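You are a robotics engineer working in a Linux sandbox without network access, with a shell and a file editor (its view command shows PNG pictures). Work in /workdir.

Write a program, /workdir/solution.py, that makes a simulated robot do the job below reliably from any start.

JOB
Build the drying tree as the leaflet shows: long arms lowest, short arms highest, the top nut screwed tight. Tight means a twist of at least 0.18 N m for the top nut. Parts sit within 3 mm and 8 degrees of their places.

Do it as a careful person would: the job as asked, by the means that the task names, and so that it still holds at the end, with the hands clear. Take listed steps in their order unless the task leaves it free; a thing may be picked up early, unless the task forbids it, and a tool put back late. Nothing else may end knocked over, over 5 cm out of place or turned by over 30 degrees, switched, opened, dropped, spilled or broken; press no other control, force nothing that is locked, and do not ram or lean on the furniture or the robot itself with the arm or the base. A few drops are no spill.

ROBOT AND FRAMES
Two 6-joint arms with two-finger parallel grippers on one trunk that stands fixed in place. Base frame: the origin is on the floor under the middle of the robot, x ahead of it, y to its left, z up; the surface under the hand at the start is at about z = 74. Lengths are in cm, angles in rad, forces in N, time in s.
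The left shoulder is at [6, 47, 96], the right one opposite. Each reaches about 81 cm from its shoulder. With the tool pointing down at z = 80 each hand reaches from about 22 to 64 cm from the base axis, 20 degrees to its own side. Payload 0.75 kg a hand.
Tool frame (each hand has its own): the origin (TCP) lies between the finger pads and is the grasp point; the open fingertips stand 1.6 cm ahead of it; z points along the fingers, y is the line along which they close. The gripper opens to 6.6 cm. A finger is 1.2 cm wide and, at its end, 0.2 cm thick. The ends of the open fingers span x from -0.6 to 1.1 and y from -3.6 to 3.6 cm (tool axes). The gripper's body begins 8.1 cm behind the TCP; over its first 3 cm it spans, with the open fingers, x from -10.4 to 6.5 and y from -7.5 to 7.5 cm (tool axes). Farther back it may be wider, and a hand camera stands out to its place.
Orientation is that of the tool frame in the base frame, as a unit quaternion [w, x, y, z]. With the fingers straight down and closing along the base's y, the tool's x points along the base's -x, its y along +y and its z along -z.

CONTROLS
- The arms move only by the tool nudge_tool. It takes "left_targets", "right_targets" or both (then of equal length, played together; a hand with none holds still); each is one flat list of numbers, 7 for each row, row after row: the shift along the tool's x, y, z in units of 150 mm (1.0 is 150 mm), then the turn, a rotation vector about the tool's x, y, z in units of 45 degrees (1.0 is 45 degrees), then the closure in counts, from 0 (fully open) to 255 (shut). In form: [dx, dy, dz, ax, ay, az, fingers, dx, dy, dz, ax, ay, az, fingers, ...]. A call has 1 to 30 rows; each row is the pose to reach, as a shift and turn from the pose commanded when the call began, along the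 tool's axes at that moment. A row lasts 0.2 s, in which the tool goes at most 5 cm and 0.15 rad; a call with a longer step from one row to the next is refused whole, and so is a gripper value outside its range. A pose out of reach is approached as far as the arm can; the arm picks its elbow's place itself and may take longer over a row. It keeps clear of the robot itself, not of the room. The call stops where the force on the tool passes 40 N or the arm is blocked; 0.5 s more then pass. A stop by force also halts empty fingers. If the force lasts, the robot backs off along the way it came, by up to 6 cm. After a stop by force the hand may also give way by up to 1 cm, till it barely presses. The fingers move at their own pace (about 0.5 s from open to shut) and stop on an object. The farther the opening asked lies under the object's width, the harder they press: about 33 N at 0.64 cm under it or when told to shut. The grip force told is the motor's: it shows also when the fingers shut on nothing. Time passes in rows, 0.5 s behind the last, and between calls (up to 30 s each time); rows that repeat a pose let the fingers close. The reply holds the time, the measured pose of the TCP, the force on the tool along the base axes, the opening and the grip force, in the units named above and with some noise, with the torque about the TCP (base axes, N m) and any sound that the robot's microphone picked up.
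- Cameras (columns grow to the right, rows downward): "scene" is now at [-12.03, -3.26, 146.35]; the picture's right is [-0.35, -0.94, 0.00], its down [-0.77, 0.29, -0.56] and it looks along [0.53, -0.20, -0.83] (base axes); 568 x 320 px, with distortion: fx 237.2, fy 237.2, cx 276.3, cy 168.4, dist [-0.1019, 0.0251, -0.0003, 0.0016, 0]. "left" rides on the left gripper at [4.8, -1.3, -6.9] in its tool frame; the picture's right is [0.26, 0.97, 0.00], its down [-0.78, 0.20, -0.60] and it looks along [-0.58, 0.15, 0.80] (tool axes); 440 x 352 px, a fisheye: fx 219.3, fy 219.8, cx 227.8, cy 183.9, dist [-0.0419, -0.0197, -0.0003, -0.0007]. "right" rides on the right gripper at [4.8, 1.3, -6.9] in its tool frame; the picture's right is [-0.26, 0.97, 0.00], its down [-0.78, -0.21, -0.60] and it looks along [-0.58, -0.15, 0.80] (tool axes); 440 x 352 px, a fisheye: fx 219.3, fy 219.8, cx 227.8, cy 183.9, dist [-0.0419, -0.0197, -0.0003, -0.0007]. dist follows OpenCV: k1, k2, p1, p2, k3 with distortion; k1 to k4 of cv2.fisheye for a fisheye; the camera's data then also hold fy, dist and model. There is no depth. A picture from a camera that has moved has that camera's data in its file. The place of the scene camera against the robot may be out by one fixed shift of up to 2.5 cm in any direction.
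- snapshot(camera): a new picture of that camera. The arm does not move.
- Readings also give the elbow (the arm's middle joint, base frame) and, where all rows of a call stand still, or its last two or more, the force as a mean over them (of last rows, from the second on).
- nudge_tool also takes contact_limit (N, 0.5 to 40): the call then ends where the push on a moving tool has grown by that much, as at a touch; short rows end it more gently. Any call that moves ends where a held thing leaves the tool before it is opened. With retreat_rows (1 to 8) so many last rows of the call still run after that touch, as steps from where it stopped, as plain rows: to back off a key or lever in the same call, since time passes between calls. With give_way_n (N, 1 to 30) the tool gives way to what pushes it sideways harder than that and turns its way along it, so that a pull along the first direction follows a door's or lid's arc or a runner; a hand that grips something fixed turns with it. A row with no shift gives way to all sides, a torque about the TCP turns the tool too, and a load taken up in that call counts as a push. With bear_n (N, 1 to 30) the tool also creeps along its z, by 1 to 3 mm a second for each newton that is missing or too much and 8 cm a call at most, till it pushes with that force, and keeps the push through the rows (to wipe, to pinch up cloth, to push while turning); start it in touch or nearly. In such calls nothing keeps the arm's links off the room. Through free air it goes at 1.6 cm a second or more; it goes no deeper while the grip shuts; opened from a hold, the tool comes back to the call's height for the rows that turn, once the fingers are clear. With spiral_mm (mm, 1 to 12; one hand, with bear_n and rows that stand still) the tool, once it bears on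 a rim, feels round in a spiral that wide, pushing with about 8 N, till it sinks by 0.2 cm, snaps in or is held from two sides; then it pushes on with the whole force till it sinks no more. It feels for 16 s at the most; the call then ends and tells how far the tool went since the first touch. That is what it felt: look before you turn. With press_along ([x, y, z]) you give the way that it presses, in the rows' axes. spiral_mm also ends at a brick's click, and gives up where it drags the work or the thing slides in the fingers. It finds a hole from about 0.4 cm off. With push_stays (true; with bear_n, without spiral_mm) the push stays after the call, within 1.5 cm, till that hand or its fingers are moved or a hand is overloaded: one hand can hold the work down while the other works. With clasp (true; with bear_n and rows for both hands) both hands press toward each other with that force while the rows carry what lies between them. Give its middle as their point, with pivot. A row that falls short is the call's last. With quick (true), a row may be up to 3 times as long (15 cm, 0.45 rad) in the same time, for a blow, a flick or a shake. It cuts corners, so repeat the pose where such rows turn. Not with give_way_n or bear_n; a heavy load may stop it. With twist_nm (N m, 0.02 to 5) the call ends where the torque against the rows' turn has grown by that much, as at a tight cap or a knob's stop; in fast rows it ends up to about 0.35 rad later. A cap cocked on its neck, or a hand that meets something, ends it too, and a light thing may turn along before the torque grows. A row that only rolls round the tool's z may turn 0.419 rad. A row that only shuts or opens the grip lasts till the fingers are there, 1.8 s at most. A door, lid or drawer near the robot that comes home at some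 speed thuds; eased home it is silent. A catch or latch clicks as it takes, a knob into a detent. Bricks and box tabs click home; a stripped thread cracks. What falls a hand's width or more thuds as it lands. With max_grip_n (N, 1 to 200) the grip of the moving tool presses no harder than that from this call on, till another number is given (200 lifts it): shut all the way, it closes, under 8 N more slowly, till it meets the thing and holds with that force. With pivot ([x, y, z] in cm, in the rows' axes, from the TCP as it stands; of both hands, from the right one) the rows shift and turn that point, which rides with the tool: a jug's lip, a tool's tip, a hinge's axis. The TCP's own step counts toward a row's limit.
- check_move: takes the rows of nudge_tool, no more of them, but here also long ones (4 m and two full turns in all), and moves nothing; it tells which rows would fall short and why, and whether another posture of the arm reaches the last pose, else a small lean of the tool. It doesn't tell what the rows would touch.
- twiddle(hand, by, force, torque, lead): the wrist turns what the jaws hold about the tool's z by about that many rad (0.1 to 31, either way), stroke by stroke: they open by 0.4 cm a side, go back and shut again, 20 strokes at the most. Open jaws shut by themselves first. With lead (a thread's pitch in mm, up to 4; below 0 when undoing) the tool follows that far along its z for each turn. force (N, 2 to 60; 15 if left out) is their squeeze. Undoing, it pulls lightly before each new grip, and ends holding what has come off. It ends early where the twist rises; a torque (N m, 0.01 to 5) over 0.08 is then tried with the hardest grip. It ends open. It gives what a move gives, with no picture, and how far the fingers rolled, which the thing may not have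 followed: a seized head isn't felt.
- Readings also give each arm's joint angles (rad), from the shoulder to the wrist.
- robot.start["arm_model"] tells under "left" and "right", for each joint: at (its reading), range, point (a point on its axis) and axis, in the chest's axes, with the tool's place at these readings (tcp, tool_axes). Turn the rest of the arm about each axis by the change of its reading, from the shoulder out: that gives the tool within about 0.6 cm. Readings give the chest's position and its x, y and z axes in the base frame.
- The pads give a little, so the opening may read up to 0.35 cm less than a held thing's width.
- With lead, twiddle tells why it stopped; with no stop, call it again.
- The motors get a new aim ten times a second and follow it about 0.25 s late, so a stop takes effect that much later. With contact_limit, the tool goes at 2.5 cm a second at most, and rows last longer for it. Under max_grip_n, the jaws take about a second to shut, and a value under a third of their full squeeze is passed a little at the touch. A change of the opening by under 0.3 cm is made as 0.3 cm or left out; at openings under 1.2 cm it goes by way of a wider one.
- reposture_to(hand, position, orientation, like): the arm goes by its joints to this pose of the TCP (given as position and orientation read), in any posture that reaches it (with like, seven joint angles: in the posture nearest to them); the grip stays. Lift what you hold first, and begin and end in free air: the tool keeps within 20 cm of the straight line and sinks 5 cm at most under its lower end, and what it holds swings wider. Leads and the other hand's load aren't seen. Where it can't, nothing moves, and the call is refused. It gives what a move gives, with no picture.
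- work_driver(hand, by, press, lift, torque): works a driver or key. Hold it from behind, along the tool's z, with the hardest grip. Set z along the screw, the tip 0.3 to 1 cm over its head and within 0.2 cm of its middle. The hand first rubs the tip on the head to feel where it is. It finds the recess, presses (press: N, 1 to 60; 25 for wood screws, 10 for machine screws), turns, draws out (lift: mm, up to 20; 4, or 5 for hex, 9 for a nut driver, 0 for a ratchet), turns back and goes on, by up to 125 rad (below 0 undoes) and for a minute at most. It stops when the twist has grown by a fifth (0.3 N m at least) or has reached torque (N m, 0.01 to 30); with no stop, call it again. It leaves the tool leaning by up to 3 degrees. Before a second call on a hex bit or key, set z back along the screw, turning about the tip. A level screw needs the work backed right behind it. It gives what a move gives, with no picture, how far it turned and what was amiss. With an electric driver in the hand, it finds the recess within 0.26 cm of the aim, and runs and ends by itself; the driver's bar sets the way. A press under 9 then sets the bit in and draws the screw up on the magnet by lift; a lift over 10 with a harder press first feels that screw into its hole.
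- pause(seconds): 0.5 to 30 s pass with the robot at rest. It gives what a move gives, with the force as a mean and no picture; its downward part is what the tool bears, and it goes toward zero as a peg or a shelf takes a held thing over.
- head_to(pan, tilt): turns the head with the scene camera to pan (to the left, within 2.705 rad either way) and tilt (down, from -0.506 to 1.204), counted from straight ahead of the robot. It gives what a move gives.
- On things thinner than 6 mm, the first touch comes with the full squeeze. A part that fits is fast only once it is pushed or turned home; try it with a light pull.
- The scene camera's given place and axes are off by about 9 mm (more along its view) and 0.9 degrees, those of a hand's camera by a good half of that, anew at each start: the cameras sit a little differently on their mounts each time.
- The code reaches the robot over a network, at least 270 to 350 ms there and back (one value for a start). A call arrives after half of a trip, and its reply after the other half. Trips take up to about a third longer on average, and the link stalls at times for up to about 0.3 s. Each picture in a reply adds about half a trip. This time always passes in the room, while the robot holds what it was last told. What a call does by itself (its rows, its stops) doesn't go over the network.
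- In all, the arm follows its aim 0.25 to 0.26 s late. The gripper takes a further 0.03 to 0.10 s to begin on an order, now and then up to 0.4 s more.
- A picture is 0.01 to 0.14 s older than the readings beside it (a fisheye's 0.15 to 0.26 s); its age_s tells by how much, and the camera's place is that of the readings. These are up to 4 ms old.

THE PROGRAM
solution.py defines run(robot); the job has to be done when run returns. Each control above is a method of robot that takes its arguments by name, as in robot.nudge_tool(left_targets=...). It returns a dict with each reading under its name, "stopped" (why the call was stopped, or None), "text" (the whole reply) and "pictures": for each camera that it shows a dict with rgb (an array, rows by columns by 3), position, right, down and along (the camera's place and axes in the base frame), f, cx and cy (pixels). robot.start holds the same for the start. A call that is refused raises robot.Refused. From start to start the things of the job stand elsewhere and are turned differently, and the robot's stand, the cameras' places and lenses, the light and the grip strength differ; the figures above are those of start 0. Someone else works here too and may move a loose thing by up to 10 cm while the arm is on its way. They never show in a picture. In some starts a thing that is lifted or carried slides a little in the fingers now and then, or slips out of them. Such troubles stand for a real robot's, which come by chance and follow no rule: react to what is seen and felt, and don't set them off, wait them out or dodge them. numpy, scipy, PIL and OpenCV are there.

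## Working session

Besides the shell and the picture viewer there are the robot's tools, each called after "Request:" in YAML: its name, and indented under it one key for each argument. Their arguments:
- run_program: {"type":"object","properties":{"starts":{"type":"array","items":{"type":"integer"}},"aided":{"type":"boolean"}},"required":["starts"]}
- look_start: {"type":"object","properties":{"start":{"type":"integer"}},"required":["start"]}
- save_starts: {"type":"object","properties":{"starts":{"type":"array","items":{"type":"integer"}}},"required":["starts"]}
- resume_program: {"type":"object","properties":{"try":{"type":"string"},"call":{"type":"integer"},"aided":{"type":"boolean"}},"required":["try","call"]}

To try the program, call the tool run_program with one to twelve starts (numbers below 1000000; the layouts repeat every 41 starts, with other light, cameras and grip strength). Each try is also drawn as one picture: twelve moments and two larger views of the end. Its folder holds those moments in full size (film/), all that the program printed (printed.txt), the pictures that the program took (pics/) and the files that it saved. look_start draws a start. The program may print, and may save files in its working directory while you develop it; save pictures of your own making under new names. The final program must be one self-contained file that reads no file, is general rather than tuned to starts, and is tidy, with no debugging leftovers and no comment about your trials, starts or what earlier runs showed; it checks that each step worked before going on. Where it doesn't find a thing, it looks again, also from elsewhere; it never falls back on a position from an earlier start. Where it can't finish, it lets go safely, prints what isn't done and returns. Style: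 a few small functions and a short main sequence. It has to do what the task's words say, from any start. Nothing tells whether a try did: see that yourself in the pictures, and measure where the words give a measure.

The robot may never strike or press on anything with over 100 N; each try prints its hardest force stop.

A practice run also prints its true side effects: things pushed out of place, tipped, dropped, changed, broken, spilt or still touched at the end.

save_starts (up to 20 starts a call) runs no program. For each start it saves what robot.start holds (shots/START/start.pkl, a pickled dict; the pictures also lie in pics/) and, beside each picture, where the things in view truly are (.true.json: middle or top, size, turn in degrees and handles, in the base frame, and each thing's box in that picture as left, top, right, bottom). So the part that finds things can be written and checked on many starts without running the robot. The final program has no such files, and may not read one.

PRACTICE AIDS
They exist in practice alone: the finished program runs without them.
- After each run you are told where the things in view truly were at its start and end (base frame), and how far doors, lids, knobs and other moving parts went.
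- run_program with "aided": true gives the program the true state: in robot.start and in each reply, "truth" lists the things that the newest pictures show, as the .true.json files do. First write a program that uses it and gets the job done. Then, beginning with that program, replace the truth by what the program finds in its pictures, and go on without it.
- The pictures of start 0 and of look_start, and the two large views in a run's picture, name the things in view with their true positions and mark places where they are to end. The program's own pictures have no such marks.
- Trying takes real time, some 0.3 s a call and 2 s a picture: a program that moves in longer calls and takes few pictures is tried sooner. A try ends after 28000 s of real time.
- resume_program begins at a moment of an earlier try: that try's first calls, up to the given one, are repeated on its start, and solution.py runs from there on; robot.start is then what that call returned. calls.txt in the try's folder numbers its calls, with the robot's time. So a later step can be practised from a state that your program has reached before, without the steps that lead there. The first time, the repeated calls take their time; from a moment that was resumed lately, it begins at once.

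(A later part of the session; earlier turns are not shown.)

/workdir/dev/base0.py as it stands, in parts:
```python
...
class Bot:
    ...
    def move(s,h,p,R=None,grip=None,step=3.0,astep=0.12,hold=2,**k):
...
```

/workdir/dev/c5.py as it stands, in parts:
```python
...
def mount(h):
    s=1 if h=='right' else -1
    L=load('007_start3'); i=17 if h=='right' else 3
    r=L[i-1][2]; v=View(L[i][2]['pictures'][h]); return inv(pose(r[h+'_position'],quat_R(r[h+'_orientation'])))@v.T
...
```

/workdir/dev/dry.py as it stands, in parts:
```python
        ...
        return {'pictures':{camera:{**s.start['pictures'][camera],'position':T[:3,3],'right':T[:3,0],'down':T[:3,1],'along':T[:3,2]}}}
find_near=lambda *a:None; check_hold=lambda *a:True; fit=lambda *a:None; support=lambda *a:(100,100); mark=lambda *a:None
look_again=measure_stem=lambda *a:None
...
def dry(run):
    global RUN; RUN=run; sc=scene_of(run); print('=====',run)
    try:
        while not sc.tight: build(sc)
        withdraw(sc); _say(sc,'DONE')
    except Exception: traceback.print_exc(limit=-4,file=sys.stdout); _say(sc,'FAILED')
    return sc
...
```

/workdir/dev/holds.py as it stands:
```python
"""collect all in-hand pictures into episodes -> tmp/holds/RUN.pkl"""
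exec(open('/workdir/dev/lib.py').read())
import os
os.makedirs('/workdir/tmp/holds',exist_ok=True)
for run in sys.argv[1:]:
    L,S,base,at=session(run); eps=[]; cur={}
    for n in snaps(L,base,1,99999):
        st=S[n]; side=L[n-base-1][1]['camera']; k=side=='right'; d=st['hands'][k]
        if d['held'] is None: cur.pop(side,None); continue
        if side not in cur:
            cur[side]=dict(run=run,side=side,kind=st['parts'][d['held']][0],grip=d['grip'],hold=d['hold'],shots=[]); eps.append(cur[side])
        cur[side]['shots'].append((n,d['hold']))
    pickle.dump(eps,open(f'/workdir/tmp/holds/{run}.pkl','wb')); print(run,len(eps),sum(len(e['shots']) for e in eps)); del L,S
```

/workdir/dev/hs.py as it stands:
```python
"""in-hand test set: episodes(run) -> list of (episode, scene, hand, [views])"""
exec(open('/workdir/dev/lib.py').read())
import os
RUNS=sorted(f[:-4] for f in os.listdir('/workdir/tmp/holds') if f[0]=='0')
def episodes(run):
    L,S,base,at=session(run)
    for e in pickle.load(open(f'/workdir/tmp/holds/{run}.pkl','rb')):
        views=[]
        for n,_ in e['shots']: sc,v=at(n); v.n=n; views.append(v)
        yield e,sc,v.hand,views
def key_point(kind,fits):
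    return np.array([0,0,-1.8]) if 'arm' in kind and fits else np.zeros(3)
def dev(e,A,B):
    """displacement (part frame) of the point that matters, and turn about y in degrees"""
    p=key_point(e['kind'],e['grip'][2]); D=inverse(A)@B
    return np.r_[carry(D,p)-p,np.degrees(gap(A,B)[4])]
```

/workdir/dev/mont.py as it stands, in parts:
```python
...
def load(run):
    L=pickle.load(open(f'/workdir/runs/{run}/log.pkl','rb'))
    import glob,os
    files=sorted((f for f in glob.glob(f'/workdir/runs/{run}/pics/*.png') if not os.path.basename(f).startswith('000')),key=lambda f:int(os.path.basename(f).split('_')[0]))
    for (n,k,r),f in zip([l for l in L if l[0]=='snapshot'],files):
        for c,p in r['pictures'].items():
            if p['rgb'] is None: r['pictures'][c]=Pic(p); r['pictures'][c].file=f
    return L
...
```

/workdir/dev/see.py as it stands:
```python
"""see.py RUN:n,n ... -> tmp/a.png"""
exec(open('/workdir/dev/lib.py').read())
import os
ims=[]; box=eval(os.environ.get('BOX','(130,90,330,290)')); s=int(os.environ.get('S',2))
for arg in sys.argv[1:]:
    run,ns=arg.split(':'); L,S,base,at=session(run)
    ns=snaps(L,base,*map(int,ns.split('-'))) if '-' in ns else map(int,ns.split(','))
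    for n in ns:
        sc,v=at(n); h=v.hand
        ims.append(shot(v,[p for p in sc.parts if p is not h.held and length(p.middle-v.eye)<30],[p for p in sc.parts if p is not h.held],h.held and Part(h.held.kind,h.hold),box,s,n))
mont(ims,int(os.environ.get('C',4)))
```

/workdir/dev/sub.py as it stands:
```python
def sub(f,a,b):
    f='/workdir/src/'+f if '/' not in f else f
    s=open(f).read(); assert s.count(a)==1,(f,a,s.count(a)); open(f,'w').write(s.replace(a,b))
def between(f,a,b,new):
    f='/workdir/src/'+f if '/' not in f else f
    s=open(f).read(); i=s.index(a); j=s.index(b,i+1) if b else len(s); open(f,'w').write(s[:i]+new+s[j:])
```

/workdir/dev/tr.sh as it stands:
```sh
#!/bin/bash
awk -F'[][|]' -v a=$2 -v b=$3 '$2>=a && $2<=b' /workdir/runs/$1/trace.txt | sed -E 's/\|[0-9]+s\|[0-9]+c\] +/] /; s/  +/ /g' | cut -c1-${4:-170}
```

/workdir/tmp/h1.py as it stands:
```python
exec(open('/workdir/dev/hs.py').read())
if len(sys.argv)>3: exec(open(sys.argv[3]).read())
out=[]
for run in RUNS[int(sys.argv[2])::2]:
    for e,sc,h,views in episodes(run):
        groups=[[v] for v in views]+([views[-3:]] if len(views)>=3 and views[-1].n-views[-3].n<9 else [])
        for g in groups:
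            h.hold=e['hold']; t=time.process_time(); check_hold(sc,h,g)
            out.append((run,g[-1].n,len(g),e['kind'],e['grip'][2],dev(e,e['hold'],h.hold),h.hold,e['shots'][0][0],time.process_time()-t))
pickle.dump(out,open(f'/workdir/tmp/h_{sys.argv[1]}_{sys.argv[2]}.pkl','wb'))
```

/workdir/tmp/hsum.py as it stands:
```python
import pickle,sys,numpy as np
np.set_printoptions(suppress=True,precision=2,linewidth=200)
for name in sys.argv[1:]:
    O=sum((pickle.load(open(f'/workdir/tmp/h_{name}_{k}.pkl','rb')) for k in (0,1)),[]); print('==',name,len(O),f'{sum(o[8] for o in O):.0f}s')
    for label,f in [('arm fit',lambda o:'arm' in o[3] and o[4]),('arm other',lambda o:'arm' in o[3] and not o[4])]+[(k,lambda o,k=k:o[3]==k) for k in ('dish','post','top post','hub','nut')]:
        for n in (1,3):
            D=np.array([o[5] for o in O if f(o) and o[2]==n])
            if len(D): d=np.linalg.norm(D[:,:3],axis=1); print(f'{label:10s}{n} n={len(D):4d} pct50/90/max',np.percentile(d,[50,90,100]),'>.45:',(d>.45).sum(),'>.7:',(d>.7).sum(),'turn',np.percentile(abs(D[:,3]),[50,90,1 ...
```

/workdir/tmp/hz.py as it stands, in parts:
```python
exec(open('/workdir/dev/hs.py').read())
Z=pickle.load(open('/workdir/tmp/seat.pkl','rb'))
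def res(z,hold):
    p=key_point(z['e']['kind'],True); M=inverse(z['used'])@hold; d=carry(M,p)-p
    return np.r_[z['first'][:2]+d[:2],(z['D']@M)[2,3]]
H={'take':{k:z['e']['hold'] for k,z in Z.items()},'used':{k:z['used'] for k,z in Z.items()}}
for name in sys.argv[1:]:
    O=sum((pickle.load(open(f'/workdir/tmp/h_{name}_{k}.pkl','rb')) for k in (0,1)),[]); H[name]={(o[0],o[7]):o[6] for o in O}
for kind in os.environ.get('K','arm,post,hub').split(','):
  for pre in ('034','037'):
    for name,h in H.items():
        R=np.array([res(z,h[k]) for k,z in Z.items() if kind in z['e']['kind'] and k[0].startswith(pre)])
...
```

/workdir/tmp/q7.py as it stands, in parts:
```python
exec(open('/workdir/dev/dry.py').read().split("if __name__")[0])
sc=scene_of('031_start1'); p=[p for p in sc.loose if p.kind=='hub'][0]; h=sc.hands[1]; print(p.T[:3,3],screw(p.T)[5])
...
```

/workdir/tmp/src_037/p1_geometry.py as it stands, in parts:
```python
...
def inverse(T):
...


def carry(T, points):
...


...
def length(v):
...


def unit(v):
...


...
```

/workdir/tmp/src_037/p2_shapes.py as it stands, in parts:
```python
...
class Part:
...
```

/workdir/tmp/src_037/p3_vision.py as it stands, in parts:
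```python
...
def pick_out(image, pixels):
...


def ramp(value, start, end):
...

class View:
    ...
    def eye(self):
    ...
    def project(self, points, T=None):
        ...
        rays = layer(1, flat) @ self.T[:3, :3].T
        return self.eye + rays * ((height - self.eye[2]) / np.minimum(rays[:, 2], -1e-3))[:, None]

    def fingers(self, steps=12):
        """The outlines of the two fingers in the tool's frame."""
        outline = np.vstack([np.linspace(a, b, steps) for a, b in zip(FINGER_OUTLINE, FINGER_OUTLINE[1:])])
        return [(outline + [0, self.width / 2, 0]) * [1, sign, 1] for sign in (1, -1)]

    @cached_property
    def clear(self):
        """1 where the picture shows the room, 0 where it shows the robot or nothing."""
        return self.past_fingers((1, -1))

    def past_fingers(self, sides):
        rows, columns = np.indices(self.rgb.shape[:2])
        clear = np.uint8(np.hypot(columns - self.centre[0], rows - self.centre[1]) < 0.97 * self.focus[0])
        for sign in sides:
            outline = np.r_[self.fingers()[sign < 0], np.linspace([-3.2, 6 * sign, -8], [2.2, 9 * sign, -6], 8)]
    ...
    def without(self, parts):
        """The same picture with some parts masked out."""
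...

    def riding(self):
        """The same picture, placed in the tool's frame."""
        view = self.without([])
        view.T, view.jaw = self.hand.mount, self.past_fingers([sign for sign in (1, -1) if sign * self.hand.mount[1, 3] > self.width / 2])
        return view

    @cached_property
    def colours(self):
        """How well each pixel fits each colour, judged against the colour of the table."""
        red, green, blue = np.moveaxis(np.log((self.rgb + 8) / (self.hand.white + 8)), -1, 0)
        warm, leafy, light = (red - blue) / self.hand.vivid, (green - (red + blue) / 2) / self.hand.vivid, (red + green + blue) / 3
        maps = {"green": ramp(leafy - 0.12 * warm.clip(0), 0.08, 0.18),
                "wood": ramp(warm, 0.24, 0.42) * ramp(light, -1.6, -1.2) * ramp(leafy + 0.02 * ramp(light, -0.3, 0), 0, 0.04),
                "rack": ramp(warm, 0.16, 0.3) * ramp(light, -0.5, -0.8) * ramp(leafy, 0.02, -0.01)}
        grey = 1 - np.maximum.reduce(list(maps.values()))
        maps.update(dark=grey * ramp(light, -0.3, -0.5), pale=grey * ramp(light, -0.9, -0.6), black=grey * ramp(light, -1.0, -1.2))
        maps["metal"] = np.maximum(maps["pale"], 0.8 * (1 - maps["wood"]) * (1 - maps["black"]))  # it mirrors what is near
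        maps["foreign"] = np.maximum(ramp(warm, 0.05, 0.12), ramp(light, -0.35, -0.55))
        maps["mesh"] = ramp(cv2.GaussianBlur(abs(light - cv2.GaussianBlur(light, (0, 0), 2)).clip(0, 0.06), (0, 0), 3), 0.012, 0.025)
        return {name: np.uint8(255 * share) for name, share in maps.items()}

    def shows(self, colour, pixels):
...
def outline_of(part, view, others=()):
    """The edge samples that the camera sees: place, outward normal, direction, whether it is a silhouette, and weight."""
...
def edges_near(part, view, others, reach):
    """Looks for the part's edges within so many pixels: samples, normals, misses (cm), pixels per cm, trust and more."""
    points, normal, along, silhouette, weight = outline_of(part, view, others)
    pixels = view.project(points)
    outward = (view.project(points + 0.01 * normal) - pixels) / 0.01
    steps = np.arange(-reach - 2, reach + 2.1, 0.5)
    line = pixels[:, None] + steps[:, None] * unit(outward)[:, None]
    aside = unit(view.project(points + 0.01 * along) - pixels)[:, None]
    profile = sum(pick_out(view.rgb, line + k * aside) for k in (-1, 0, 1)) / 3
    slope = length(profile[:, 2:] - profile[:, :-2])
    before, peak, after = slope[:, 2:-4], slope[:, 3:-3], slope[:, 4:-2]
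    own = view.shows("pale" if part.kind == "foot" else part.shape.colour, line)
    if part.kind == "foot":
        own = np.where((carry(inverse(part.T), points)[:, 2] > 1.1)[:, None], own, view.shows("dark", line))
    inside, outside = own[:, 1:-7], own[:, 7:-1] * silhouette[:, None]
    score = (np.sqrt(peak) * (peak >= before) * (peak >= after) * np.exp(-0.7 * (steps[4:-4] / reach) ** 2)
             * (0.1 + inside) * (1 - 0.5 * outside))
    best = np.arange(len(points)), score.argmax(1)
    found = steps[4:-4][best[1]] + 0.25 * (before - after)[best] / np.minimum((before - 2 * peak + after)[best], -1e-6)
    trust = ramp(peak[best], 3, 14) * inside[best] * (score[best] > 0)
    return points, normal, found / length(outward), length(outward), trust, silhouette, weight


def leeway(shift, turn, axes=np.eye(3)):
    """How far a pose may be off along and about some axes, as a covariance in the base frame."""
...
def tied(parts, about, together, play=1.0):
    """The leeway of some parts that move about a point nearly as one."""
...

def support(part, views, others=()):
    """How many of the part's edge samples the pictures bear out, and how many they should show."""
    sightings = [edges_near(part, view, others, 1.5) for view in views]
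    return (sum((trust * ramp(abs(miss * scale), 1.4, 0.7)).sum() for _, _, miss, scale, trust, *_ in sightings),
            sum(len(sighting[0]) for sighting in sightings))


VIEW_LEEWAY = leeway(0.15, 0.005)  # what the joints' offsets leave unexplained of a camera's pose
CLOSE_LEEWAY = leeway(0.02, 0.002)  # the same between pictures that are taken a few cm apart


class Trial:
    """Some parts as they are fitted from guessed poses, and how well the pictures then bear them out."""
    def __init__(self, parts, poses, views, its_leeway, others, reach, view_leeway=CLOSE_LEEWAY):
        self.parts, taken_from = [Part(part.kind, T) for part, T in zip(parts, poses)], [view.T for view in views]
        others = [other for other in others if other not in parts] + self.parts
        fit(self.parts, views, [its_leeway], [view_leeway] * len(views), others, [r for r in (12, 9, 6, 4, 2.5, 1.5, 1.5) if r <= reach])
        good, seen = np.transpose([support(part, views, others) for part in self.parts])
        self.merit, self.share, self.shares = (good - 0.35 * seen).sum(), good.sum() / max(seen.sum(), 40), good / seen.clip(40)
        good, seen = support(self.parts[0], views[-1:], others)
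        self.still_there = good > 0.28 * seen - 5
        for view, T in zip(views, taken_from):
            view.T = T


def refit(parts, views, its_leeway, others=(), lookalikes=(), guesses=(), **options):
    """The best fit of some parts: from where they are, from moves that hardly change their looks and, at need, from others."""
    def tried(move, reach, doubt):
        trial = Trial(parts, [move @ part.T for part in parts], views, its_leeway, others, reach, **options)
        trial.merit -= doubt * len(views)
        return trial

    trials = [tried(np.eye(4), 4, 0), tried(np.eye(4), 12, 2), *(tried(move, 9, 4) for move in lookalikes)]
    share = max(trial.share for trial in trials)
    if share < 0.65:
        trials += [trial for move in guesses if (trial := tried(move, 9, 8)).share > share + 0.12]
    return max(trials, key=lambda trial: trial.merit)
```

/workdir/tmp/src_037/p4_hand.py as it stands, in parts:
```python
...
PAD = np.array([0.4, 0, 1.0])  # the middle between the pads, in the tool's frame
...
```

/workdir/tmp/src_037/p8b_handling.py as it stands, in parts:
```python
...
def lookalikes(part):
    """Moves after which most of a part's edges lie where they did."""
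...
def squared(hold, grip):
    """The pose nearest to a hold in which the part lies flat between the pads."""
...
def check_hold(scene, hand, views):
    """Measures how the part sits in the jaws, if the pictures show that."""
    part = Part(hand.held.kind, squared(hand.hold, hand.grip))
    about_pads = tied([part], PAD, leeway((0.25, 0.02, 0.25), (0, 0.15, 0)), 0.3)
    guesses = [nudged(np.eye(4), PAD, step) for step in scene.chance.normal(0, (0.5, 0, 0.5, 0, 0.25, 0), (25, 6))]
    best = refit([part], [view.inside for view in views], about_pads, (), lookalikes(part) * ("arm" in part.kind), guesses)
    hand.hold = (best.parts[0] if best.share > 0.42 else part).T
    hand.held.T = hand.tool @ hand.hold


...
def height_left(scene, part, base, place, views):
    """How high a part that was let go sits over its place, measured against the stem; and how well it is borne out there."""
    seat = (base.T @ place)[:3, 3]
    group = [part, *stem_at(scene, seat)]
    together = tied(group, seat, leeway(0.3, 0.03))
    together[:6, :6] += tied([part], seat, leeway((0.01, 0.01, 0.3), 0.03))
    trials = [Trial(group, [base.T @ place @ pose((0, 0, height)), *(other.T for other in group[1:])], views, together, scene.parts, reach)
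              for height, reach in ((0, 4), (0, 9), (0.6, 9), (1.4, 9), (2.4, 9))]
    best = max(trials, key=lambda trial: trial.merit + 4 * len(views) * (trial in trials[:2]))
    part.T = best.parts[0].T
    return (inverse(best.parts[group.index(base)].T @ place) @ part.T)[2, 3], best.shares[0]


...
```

View /workdir/tmp/a.png

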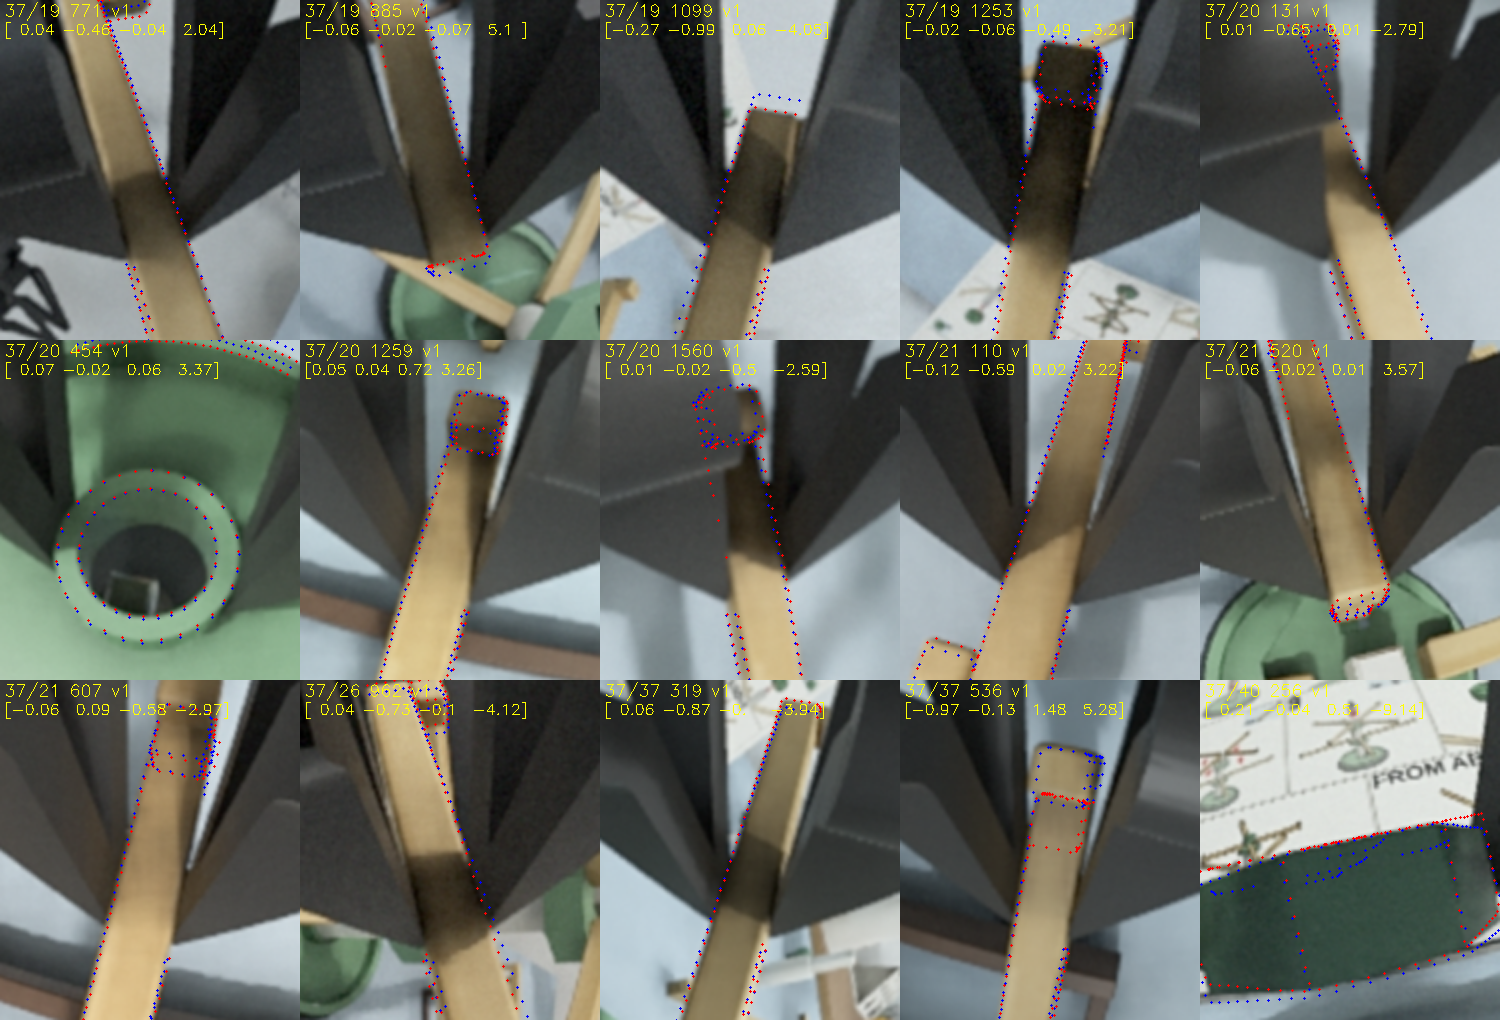

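```bash
cd /workdir && cat > tmp/e.py <<'EOF'
exec(open('/workdir/dev/sub.py').read())
between('p3_vision.py','    def riding(self):','    @cached_property\n    def colours','''    def riding(self):
        """The same picture, placed in the tool's frame; in the shade of the fingers, a part may have any colour."""
        view = self.without([])
        view.T, view.jaw = self.hand.mount, self.past_fingers([sign for sign in (1, -1) if sign * self.hand.mount[1, 3] > self.width / 2])
        view.colours = {name: np.maximum(share, self.colours["shade"]) for name, share in self.colours.items()}
        return view

''')
sub('p3_vision.py','''        maps["foreign"] =''','''        maps["shade"] = 0.8 * ramp(light, -0.9, -1.2)
        maps["foreign"] =''')
EOF
python3 tmp/e.py; cat > tmp/v2.py <<'EOF'
def evidence(part, views, others=()):
    total=np.zeros(3)
    for view in views:
        points, normal, miss, scale, trust, sil, weight = edges_near(part, view, others, 2.0)
        along=outline_of(part,view,others)[2]
        px=length(view.project(points+0.25*along)-view.project(points)); w=weight*np.minimum(1,px/4)
        good=trust*ramp(abs(miss*scale),1.9,0.9)
        out=view.shows('wood',view.project(points+0.15*normal))*(1-view.shows('shade',view.project(points+0.15*normal))/.8)*sil
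        inn=view.shows('wood',view.project(points-0.15*normal))
        total+=w@np.c_[good-0.35,out,1-inn]
    return total
def check_hold(scene, hand, views):
    part = Part(hand.held.kind, squared(hand.hold, hand.grip))
    about_pads = tied([part], PAD, leeway((0.25, 0.03, 0.25), (0, 0.1, 0.005)), 0.3)
    views=[view.inside for view in views]
    def tried(move,reach):
        t=Trial([part],[move@part.T],views,about_pads,(),reach); return t.parts[0].T,evidence(t.parts[0],views)/len(views),t.share,t.merit/len(views)
    return [tried(np.eye(4),4),tried(np.eye(4),12)]+[tried(m,9) for m in lookalikes(part)]
EOF
cat > tmp/h2.py <<'EOF'
exec(open('/workdir/dev/hs.py').read()); exec(open('/workdir/tmp/v2.py').read())
out=[]
for run in RUNS[int(sys.argv[1])::2]:
    for e,sc,h,views in episodes(run):
        if 'arm' not in e['kind']: continue
        groups=[[v] for v in views]+([views[-3:]] if len(views)>=3 and views[-1].n-views[-3].n<9 else [])
        for g in groups:
            h.hold=e['hold']; out.append((run,g[-1].n,len(g),e,check_hold(sc,h,g)))
pickle.dump(out,open(f'/workdir/tmp/h2_{sys.argv[1]}.pkl','wb'))
EOF
export OMP_NUM_THREADS=1 OPENBLAS_NUM_THREADS=1; (python3 tmp/h2.py 0 & python3 tmp/h2.py 1; wait)
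cat > tmp/h3.py <<'EOF'
exec(open('/workdir/dev/hs.py').read())
O=sum((pickle.load(open(f'/workdir/tmp/h2_{k}.pkl','rb')) for k in (0,1)),[]); O.sort(key=lambda o:o[:3])
eps={}
for run,n,nv,e,T in O:
    pad=[(carry(inverse(e['hold']),PAD)-carry(inverse(t[0]),PAD))[0] for t in T]
    row=[]
    for W in ([1,0,0],[1,-.5,-.5]):
        m=[t[1]@W for t in T]; near=max([a for a,p in zip(m,pad) if abs(p)<.45] or [m[0]]); far=max([(a,p) for a,p in zip(m,pad) if abs(p)>=.45] or [(-99,0)]); row.append((far[0]-near,far[1]))
    eps.setdefault((run,e['shots'][0][0],e['grip'][2]),[]).append(row)
for k,rows in eps.items():
    if max(max(r[0][0],r[1][0]) for r in rows)>1.2: print(k,' '.join(f'{a[0]:.0f}/{b[0]:.0f}({b[1]:.1f})' for a,b in rows))
EOF
python3 tmp/h3.py
```

```text
('034_start11', 1205, np.True_) -3/-3(-0.5) 13/17(-0.7) 8/14(-0.9) 14/18(-0.5)
('034_start11', 1282, False) 2/2(-0.5) 3/3(-0.5)
('034_start11', 1615, np.True_) 14/23(1.0) 14/22(1.0) 17/25(1.0) 14/23(1.0)
('034_start12', 553, False) 2/3(-0.6) 6/9(-0.5)
('034_start12', 1417, False) 15/21(0.7) 15/22(0.7) 15/23(0.7) 12/16(0.7)
('034_start13', 516, np.True_) 6/12(1.9) 6/11(1.9) 12/19(1.8) 3/10(1.8) 8/16(1.8) 8/16(1.8) 9/18(1.8) 13/22(1.8) 11/20(1.8) 8/17(1.8) 5/12(1.8)
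('034_start13', 914, np.True_) -6/-10(0.9) -2/3(-0.7) -8/-12(-1.1) -6/-8(-0.6)
('034_start16', 675, np.True_) -4/-5(-1.6) -5/-7(-1.5) 2/4(-1.0) -3/-4(-1.0)
('034_start16', 744, False) 26/43(0.8) 23/35(0.8)
('034_start16', 770, np.True_) -0/0(0.5) 2/2(0.5) 3/3(0.5) 1/1(0.5)
('034_start17', 878, np.True_) 2/2(-0.9) 2/5(-1.0) 4/8(-1.3) 2/4(-1.3)
('034_start17', 942, np.True_) 9/14(-0.5) 8/10(-0.5) 9/14(-0.6) 11/18(-0.5)
('034_start17', 1224, np.True_) 15/25(-0.6) 13/23(-0.6) 10/17(-0.6) 14/24(-0.6)
('034_start17', 1315, np.True_) 2/-1(-1.6) 2/-2(1.6) 2/-2(-1.6) 1/-3(1.6)
('034_start18', 528, False) 3/4(-1.6) 6/8(-1.5)
('034_start18', 997, np.True_) 10/16(0.8) 11/17(0.8) 6/8(0.8) 11/16(0.8)
('034_start18', 1184, np.True_) 1/2(0.6) -6/-8(0.6) -3/-2(0.6) -5/-5(0.6)
('034_start18', 1311, False) 3/5(-0.9) 3/5(-0.8)
('037_start20', 1401, np.True_) 1/6(1.6) -9/-12(1.4) -8/-8(1.4) -9/-11(1.4) -3/-5(1.4) -8/-10(1.4) -11/-13(1.4) -5/-9(1.5)
('037_start20', 1560, False) 1/1(-1.5) -2/-2(-1.5)
('037_start20', 1607, np.True_) -5/-4(1.6) 0/4(-0.5) -5/-5(1.5) -7/-5(1.4)
('037_start21', 607, False) 2/3(-1.9) 5/5(-1.8)
('037_start26', 891, False) -0/-0(0.6) 1/1(0.6)
('037_start28', 910, np.True_) -11/-14(0.8) -3/2(-1.8) -10/-14(0.8) -10/-12(0.8)
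('037_start37', 536, False) 2/-2(-0.9) -1/-1(-1.1)
('037_start37', 882, np.True_) -6/-7(-1.3) 2/5(-0.9) -2/-4(-1.0) -3/-5(-0.9)
```

```bash
cd /workdir && cat > tmp/e.py <<'EOF'
exec(open('/workdir/dev/sub.py').read())
sub('p3_vision.py','''    aside = unit(view.project(points + 0.01 * along) - pixels)[:, None]
    profile = sum(pick_out(view.rgb, line + k * aside) for k in (-1, 0, 1)) / 3
''','''    onward = (view.project(points + 0.01 * along) - pixels) / 0.01
    profile = sum(pick_out(view.rgb, line + k * unit(onward)[:, None]) for k in (-1, 0, 1)) / 3
''')
sub('p3_vision.py','''length(outward), trust, silhouette, weight
''','''length(outward), trust, silhouette, weight * ramp(length(onward), 0, 16)
''')
between('p3_vision.py','def support(','VIEW_LEEWAY =','''def support(part, views, others=()):
    """How many of the part's edge samples the pictures bear out, how many they should show, and the weighed balance of the two."""
    total = np.zeros(3)
    for view in views:
        _, _, miss, scale, trust, _, weight = edges_near(part, view, others, 2)
        off = abs(miss * scale)
        total += trust @ ramp(off, 1.4, 0.7), len(trust), weight @ (trust * ramp(off, 1.9, 0.9) - 0.35)
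    return total


''')
sub('p3_vision.py','''        good, seen = np.transpose([support(part, views, others) for part in self.parts])
        self.merit, self.share, self.shares = (good - 0.35 * seen).sum(), good.sum() / max(seen.sum(), 40), good / seen.clip(40)
        good, seen = support''','''        good, seen, merits = np.transpose([support(part, views, others) for part in self.parts])
        self.merit, self.share, self.shares = merits.sum() / len(views), good.sum() / max(seen.sum(), 40), good / seen.clip(40)
        good, seen, _ = support''')
between('p3_vision.py','def refit(',None,'''def refit(parts, views, its_leeway, others=(), lookalikes=(), guesses=(), doubt=3, **options):
    """The best fit of some parts: from where they are, from moves that hardly change their looks and, at need, from others."""
    def tried(move, reach, its_doubt):
        trial = Trial(parts, [move @ part.T for part in parts], views, its_leeway, others, reach, **options)
        trial.merit -= its_doubt
        return trial

    trials = [tried(np.eye(4), 4, 0), tried(np.eye(4), 12, 1), *(tried(move, 9, doubt) for move in lookalikes)]
    share = max(trial.share for trial in trials)
    if share < 0.65:
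        trials += [trial for move in guesses if (trial := tried(move, 9, 2 * doubt)).share > share + 0.12]
    return max(trials, key=lambda trial: trial.merit)
''')
sub('p6_find.py','good, seen = support','good, seen, _ = support')
sub('p7_scene.py','good, seen = support','good, seen, _ = support')
sub('p8b_handling.py','trial.merit + 4 * len(views) * (trial in trials[:2])','trial.merit + 3 * (trial in trials[:2])')
sub('p8b_handling.py','leeway((0.25, 0.02, 0.25), (0, 0.15, 0)), 0.3)','leeway((0.25, 0.03, 0.25), (0, 0.1, 0.005)), 0.3)')
sub('p8b_handling.py','("arm" in part.kind), guesses)','("arm" in part.kind), guesses, doubt=6.5)')
sub('/workdir/dev/dry.py','(100,100)','(100,100,50)')
EOF
python3 tmp/e.py; export OMP_NUM_THREADS=1 OPENBLAS_NUM_THREADS=1; time (python3 tmp/h1.py v3 0 & python3 tmp/h1.py v3 1; wait); python3 tmp/hsum.py v3; python3 tmp/hz.py old v3 | grep -v take
```

```text
== v3 1618 226s
arm fit   1 n= 574 pct50/90/max [0.1  0.3  1.79] >.45: 31 >.7: 11 turn [0.43 1.78 5.13]
arm fit   3 n= 183 pct50/90/max [0.12 0.38 0.92] >.45: 12 >.7: 4 turn [0.56 1.74 4.53]
arm other 1 n= 295 pct50/90/max [0.13 0.5  1.12] >.45: 34 >.7: 15 turn [0.59 2.24 5.92]
dish      1 n=  25 pct50/90/max [0.09 0.2  0.34] >.45: 0 >.7: 0 turn [0.28 2.96 3.37]
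post      1 n= 105 pct50/90/max [0.11 0.21 0.42] >.45: 0 >.7: 0 turn [0.32 0.67 1.27]
post      3 n=  32 pct50/90/max [0.14 0.25 0.4 ] >.45: 0 >.7: 0 turn [0.37 0.68 0.86]
top post  1 n=  48 pct50/90/max [0.14 0.26 0.31] >.45: 0 >.7: 0 turn [0.3  1.31 2.85]
top post  3 n=  16 pct50/90/max [0.16 0.3  0.31] >.45: 0 >.7: 0 turn [0.33 1.16 2.93]
hub       1 n= 152 pct50/90/max [0.07 0.15 0.55] >.45: 1 >.7: 0 turn [0.33 1.04 9.13]
hub       3 n=  46 pct50/90/max [0.06 0.15 0.28] >.45: 0 >.7: 0 turn [0.33 1.   3.7 ]
nut       1 n= 130 pct50/90/max [0.07 0.15 0.54] >.45: 1 >.7: 0 turn [0.41 0.91 7.47]
nut       3 n=  12 pct50/90/max [0.07 0.14 0.17] >.45: 0 >.7: 0 turn [0.42 0.76 1.05]
arm  034 used  n=81 median [ 0.01 -0.01  0.05] sd [0.13 0.09 0.09] xy pct50/90/max [0.13 0.26 0.35] |z|90 0.17
arm  034 old   n=81 median [ 0.   -0.02  0.07] sd [0.13 0.09 0.1 ] xy pct50/90/max [0.12 0.26 0.34] |z|90 0.19
arm  034 v3    n=81 median [-0.01 -0.02  0.1 ] sd [0.13 0.1  0.12] xy pct50/90/max [0.13 0.26 0.41] |z|90 0.23
arm  037 used  n=71 median [0.02 0.01 0.04] sd [0.12 0.1  0.1 ] xy pct50/90/max [0.11 0.25 0.32] |z|90 0.22
arm  037 old   n=71 median [0.02 0.01 0.05] sd [0.12 0.1  0.1 ] xy pct50/90/max [0.11 0.27 0.33] |z|90 0.22
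arm  037 v3    n=71 median [0.02 0.01 0.06] sd [0.12 0.1  0.11] xy pct50/90/max [0.1  0.27 0.31] |z|90 0.22
post 034 used  n=23 median [0.04 0.   0.08] sd [0.09 0.11 0.07] xy pct50/90/max [0.12 0.22 0.28] |z|90 0.17
post 034 old   n=23 median [0.04 0.   0.08] sd [0.09 0.11 0.08] xy pct50/90/max [0.13 0.21 0.3 ] |z|90 0.16
post 034 v3    n=23 median [ 0.05 -0.    0.05] sd [0.09 0.11 0.1 ] xy pct50/90/max [0.12 0.22 0.29] |z|90 0.17
post 037 used  n=22 median [0.02 0.03 0.04] sd [0.11 0.08 0.13] xy pct50/90/max [0.1  0.2  0.34] |z|90 0.26
post 037 old   n=22 median [0.02 0.03 0.04] sd [0.12 0.08 0.12] xy pct50/90/max [0.1  0.2  0.34] |z|90 0.27
post 037 v3    n=22 median [0.03 0.02 0.  ] sd [0.09 0.08 0.11] xy pct50/90/max [0.11 0.19 0.28] |z|90 0.16
hub  034 used  n=24 median [0.01 0.   0.06] sd [0.09 0.1  0.2 ] xy pct50/90/max [0.09 0.2  0.38] |z|90 0.14
hub  034 old   n=24 median [0.01 0.   0.06] sd [0.09 0.1  0.2 ] xy pct50/90/max [0.09 0.2  0.38] |z|90 0.14
hub  034 v3    n=24 median [0.01 0.   0.05] sd [0.09 0.1  0.2 ] xy pct50/90/max [0.08 0.2  0.38] |z|90 0.14
hub  037 used  n=21 median [ 0.01 -0.02  0.02] sd [0.09 0.08 0.07] xy pct50/90/max [0.1  0.2  0.23] |z|90 0.11
hub  037 old   n=21 median [ 0.01 -0.02  0.02] sd [0.09 0.08 0.07] xy pct50/90/max [0.1  0.2  0.23] |z|90 0.11
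hub  037 v3    n=21 median [ 0.   -0.02  0.02] sd [0.09 0.08 0.07] xy pct50/90/max [0.09 0.19 0.23] |z|90 0.11
real	2m22.183s
user	4m18.672s
sys	0m0.890s
```

```bash
cd /workdir && python3 tmp/hshow.py v3 "(fits and d>.5 and 'arm' in kind) or ('arm' not in kind and (d>.4 or abs(D[3])>3.2))"
```

```text
16 episodes
```

View /workdir/tmp/a.png

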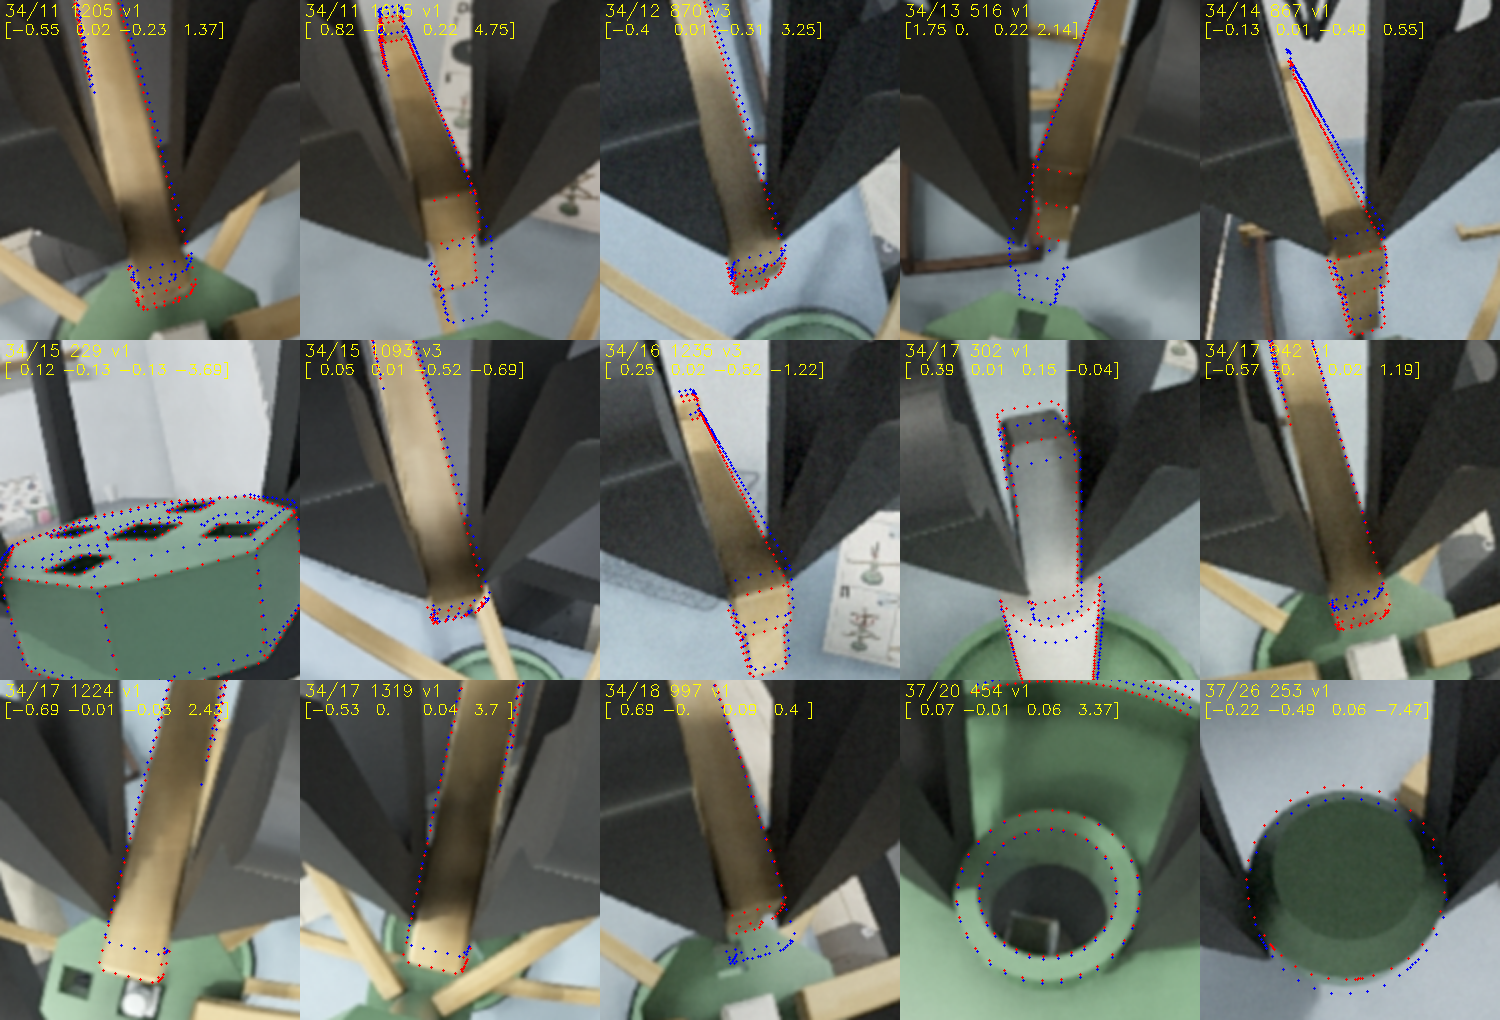

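```bash
cd /workdir; dev/tr.sh 037_start20 225 760 230 | grep -v "near " | head -70; BOX="(40,20,400,340)" S=1 python3 dev/see.py 037_start20:240-460
```

```text
[225] taken pad off [0.03 0. 0.07] turn [0. 0.3 0. ] w 2.58
[240] dragged to [31.27 -7.7 1.38] goal [31.12 -7.87 1.39]
[240] 2 dish
[242] take dish@56,13,75 left tilt 11 w3.6 fit at [ 0. -0. 1.3]
[256] taken pad off [ 0.06 -0. 0.12] turn [ 0. -0.4 -0. ] w 3.42
[262] hold share 0.80/1 pad [-0.02 0.01 -0.03] turn [-0.2 0.2 -0. ] w 3.42
[263] lined up left tilt 12 room 0.30
[263] base moved [0. 0. 0.] [0. 0. 0.] tilt [-0.1 0.9] 
[270] thread True pecks 1 -2,-9,-21 >0,-11,-117
[355] thread False pecks 32 38,16,51 28,15,48 37,2,46 18,15,46 43,-3,45 44,24,48 18,8,46 37,-8,45 23,18,45 29,-6,46 54,18,46 -5,-15,47 7,-27,45 17,24,50 -10,-23,51 18,-3,48 5,4,48 -7,-21,58 27,25,48 -12,-22,47 4,0,48 11,20,47 -4,-
[358] hold share 0.81/1 pad [ 0.01 0. -0.02] turn [0. 1.6 0. ] w 3.42
[359] lined up left tilt 12 room 0.31
[359] base moved [0. 0. 0.] [0. 0. 0.] tilt [-0.1 0.9] 
[363] thread True pecks 1 -9,-17,-89 >-12,-19,-162
[452] thread False pecks 32 23,23,49 10,12,50 18,9,50 6,4,51 5,-4,50 12,12,49 1,-3,52 32,-1,50 13,23,49 12,2,49 49,27,48 -11,-12,48 -2,-9,43 18,28,46 -19,-23,50 26,9,43 -1,4,49 -16,-22,43 20,31,50 -15,-16,48 0,-10,47 15,26,52 -17,
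[454] hold share 0.81/1 pad [ 0.02 -0. -0.02] turn [-0. 1.6 -0. ] w 3.42
[460] hold share 0.87/1 pad [-0.01 0.01 0.01] turn [ 0.1 -0. 0. ] w 3.42
[465] put dish@49,6,75
[465] take dish@49,6,75 left tilt 11 w3.6 fit at [-0. 0. 1.3]
[479] taken pad off [-0.02 0.01 0.08] turn [ 0. 0.1 -0. ] w 3.48
[484] hold share 0.76/1 pad [-0.11 0.03 -0.03] turn [ 0. 0. -0.] w 3.48
[485] lined up left tilt 13 room 0.34
[485] base moved [0. 0. 0.] [0. 0. 0.] tilt [-0.1 0.9] 
[488] thread True pecks 1 -26,6,-90 >-29,2,-153
[584] thread False pecks 32 26,-11,44 23,-11,45 26,-10,44 -2,-4,48 -13,-3,46 2,2,50 -20,-10,45 30,-21,51 5,6,47 2,-29,43 23,-8,48 -13,-4,43 21,-39,46 12,8,48 -10,-32,44 26,-23,49 -1,4,47 1,-52,49 33,6,50 -20,-17,44 35,-38,49 4,10,
[588] hold share 0.76/1 pad [-0. -0. -0.01] turn [-0. -0.4 -0. ] w 3.45
[589] lined up left tilt 12 room 0.33
[589] base moved [0. 0. 0.] [0. 0. 0.] tilt [-0.1 0.9] 
[592] thread True pecks 1 -22,11,-87 >-25,12,-157
[670] thread False pecks 32 18,-9,44 14,-5,45 30,-6,46 14,-5,52 25,-25,45 14,-2,50 -11,-6,47 27,-19,50 -3,12,50 -17,-23,45 20,4,53 -11,4,47 18,-29,48 11,11,52 -14,-20,46 38,-14,53 -19,10,50 -5,-37,41 21,10,49 -21,4,47 14,-15,46 -1
[672] hold share 0.79/1 pad [ 0.01 -0. -0. ] turn [ 0. -0.3 -0. ] w 3.42
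[676] hold share 0.76/1 pad [ 0.01 -0. 0. ] turn [-0. -0.1 0. ] w 3.42
[681] put dish@47,7,75
[683] take dish@47,7,75 right tilt 34 w3.6 fit at [0. 0. 1.3]
[702] taken pad off [-0.08 0.08 0.26] turn [-0. -1.7 -0. ] w 3.45
[707] hold share 0.78/1 pad [-0.06 0.08 0.03] turn [0. 0.9 0. ] w 3.45
[708] lined up right tilt 34 room 0.60
[708] base moved [0. 0. 0.] [0. 0. 0.] tilt [-0.1 0.9] 
[711] thread True pecks 1 -23,-23,-84 >-27,-30,-143
[755] thread True pecks 17 -9,17,16 -5,15,14 16,12,14 -5,23,11 16,1,17 17,27,19 -7,8,24 16,-3,23 8,33,25 1,-6,19 28,22,23 -14,12,18 13,-19,18 22,26,23 -18,-11,23 35,-5,19 -19,14,-3 >-11,15,-131
[759] slid [-0.06 0.1 0.18] [-0.1 -1.4 1.3] F [-2.7 1.7 8.6]
```

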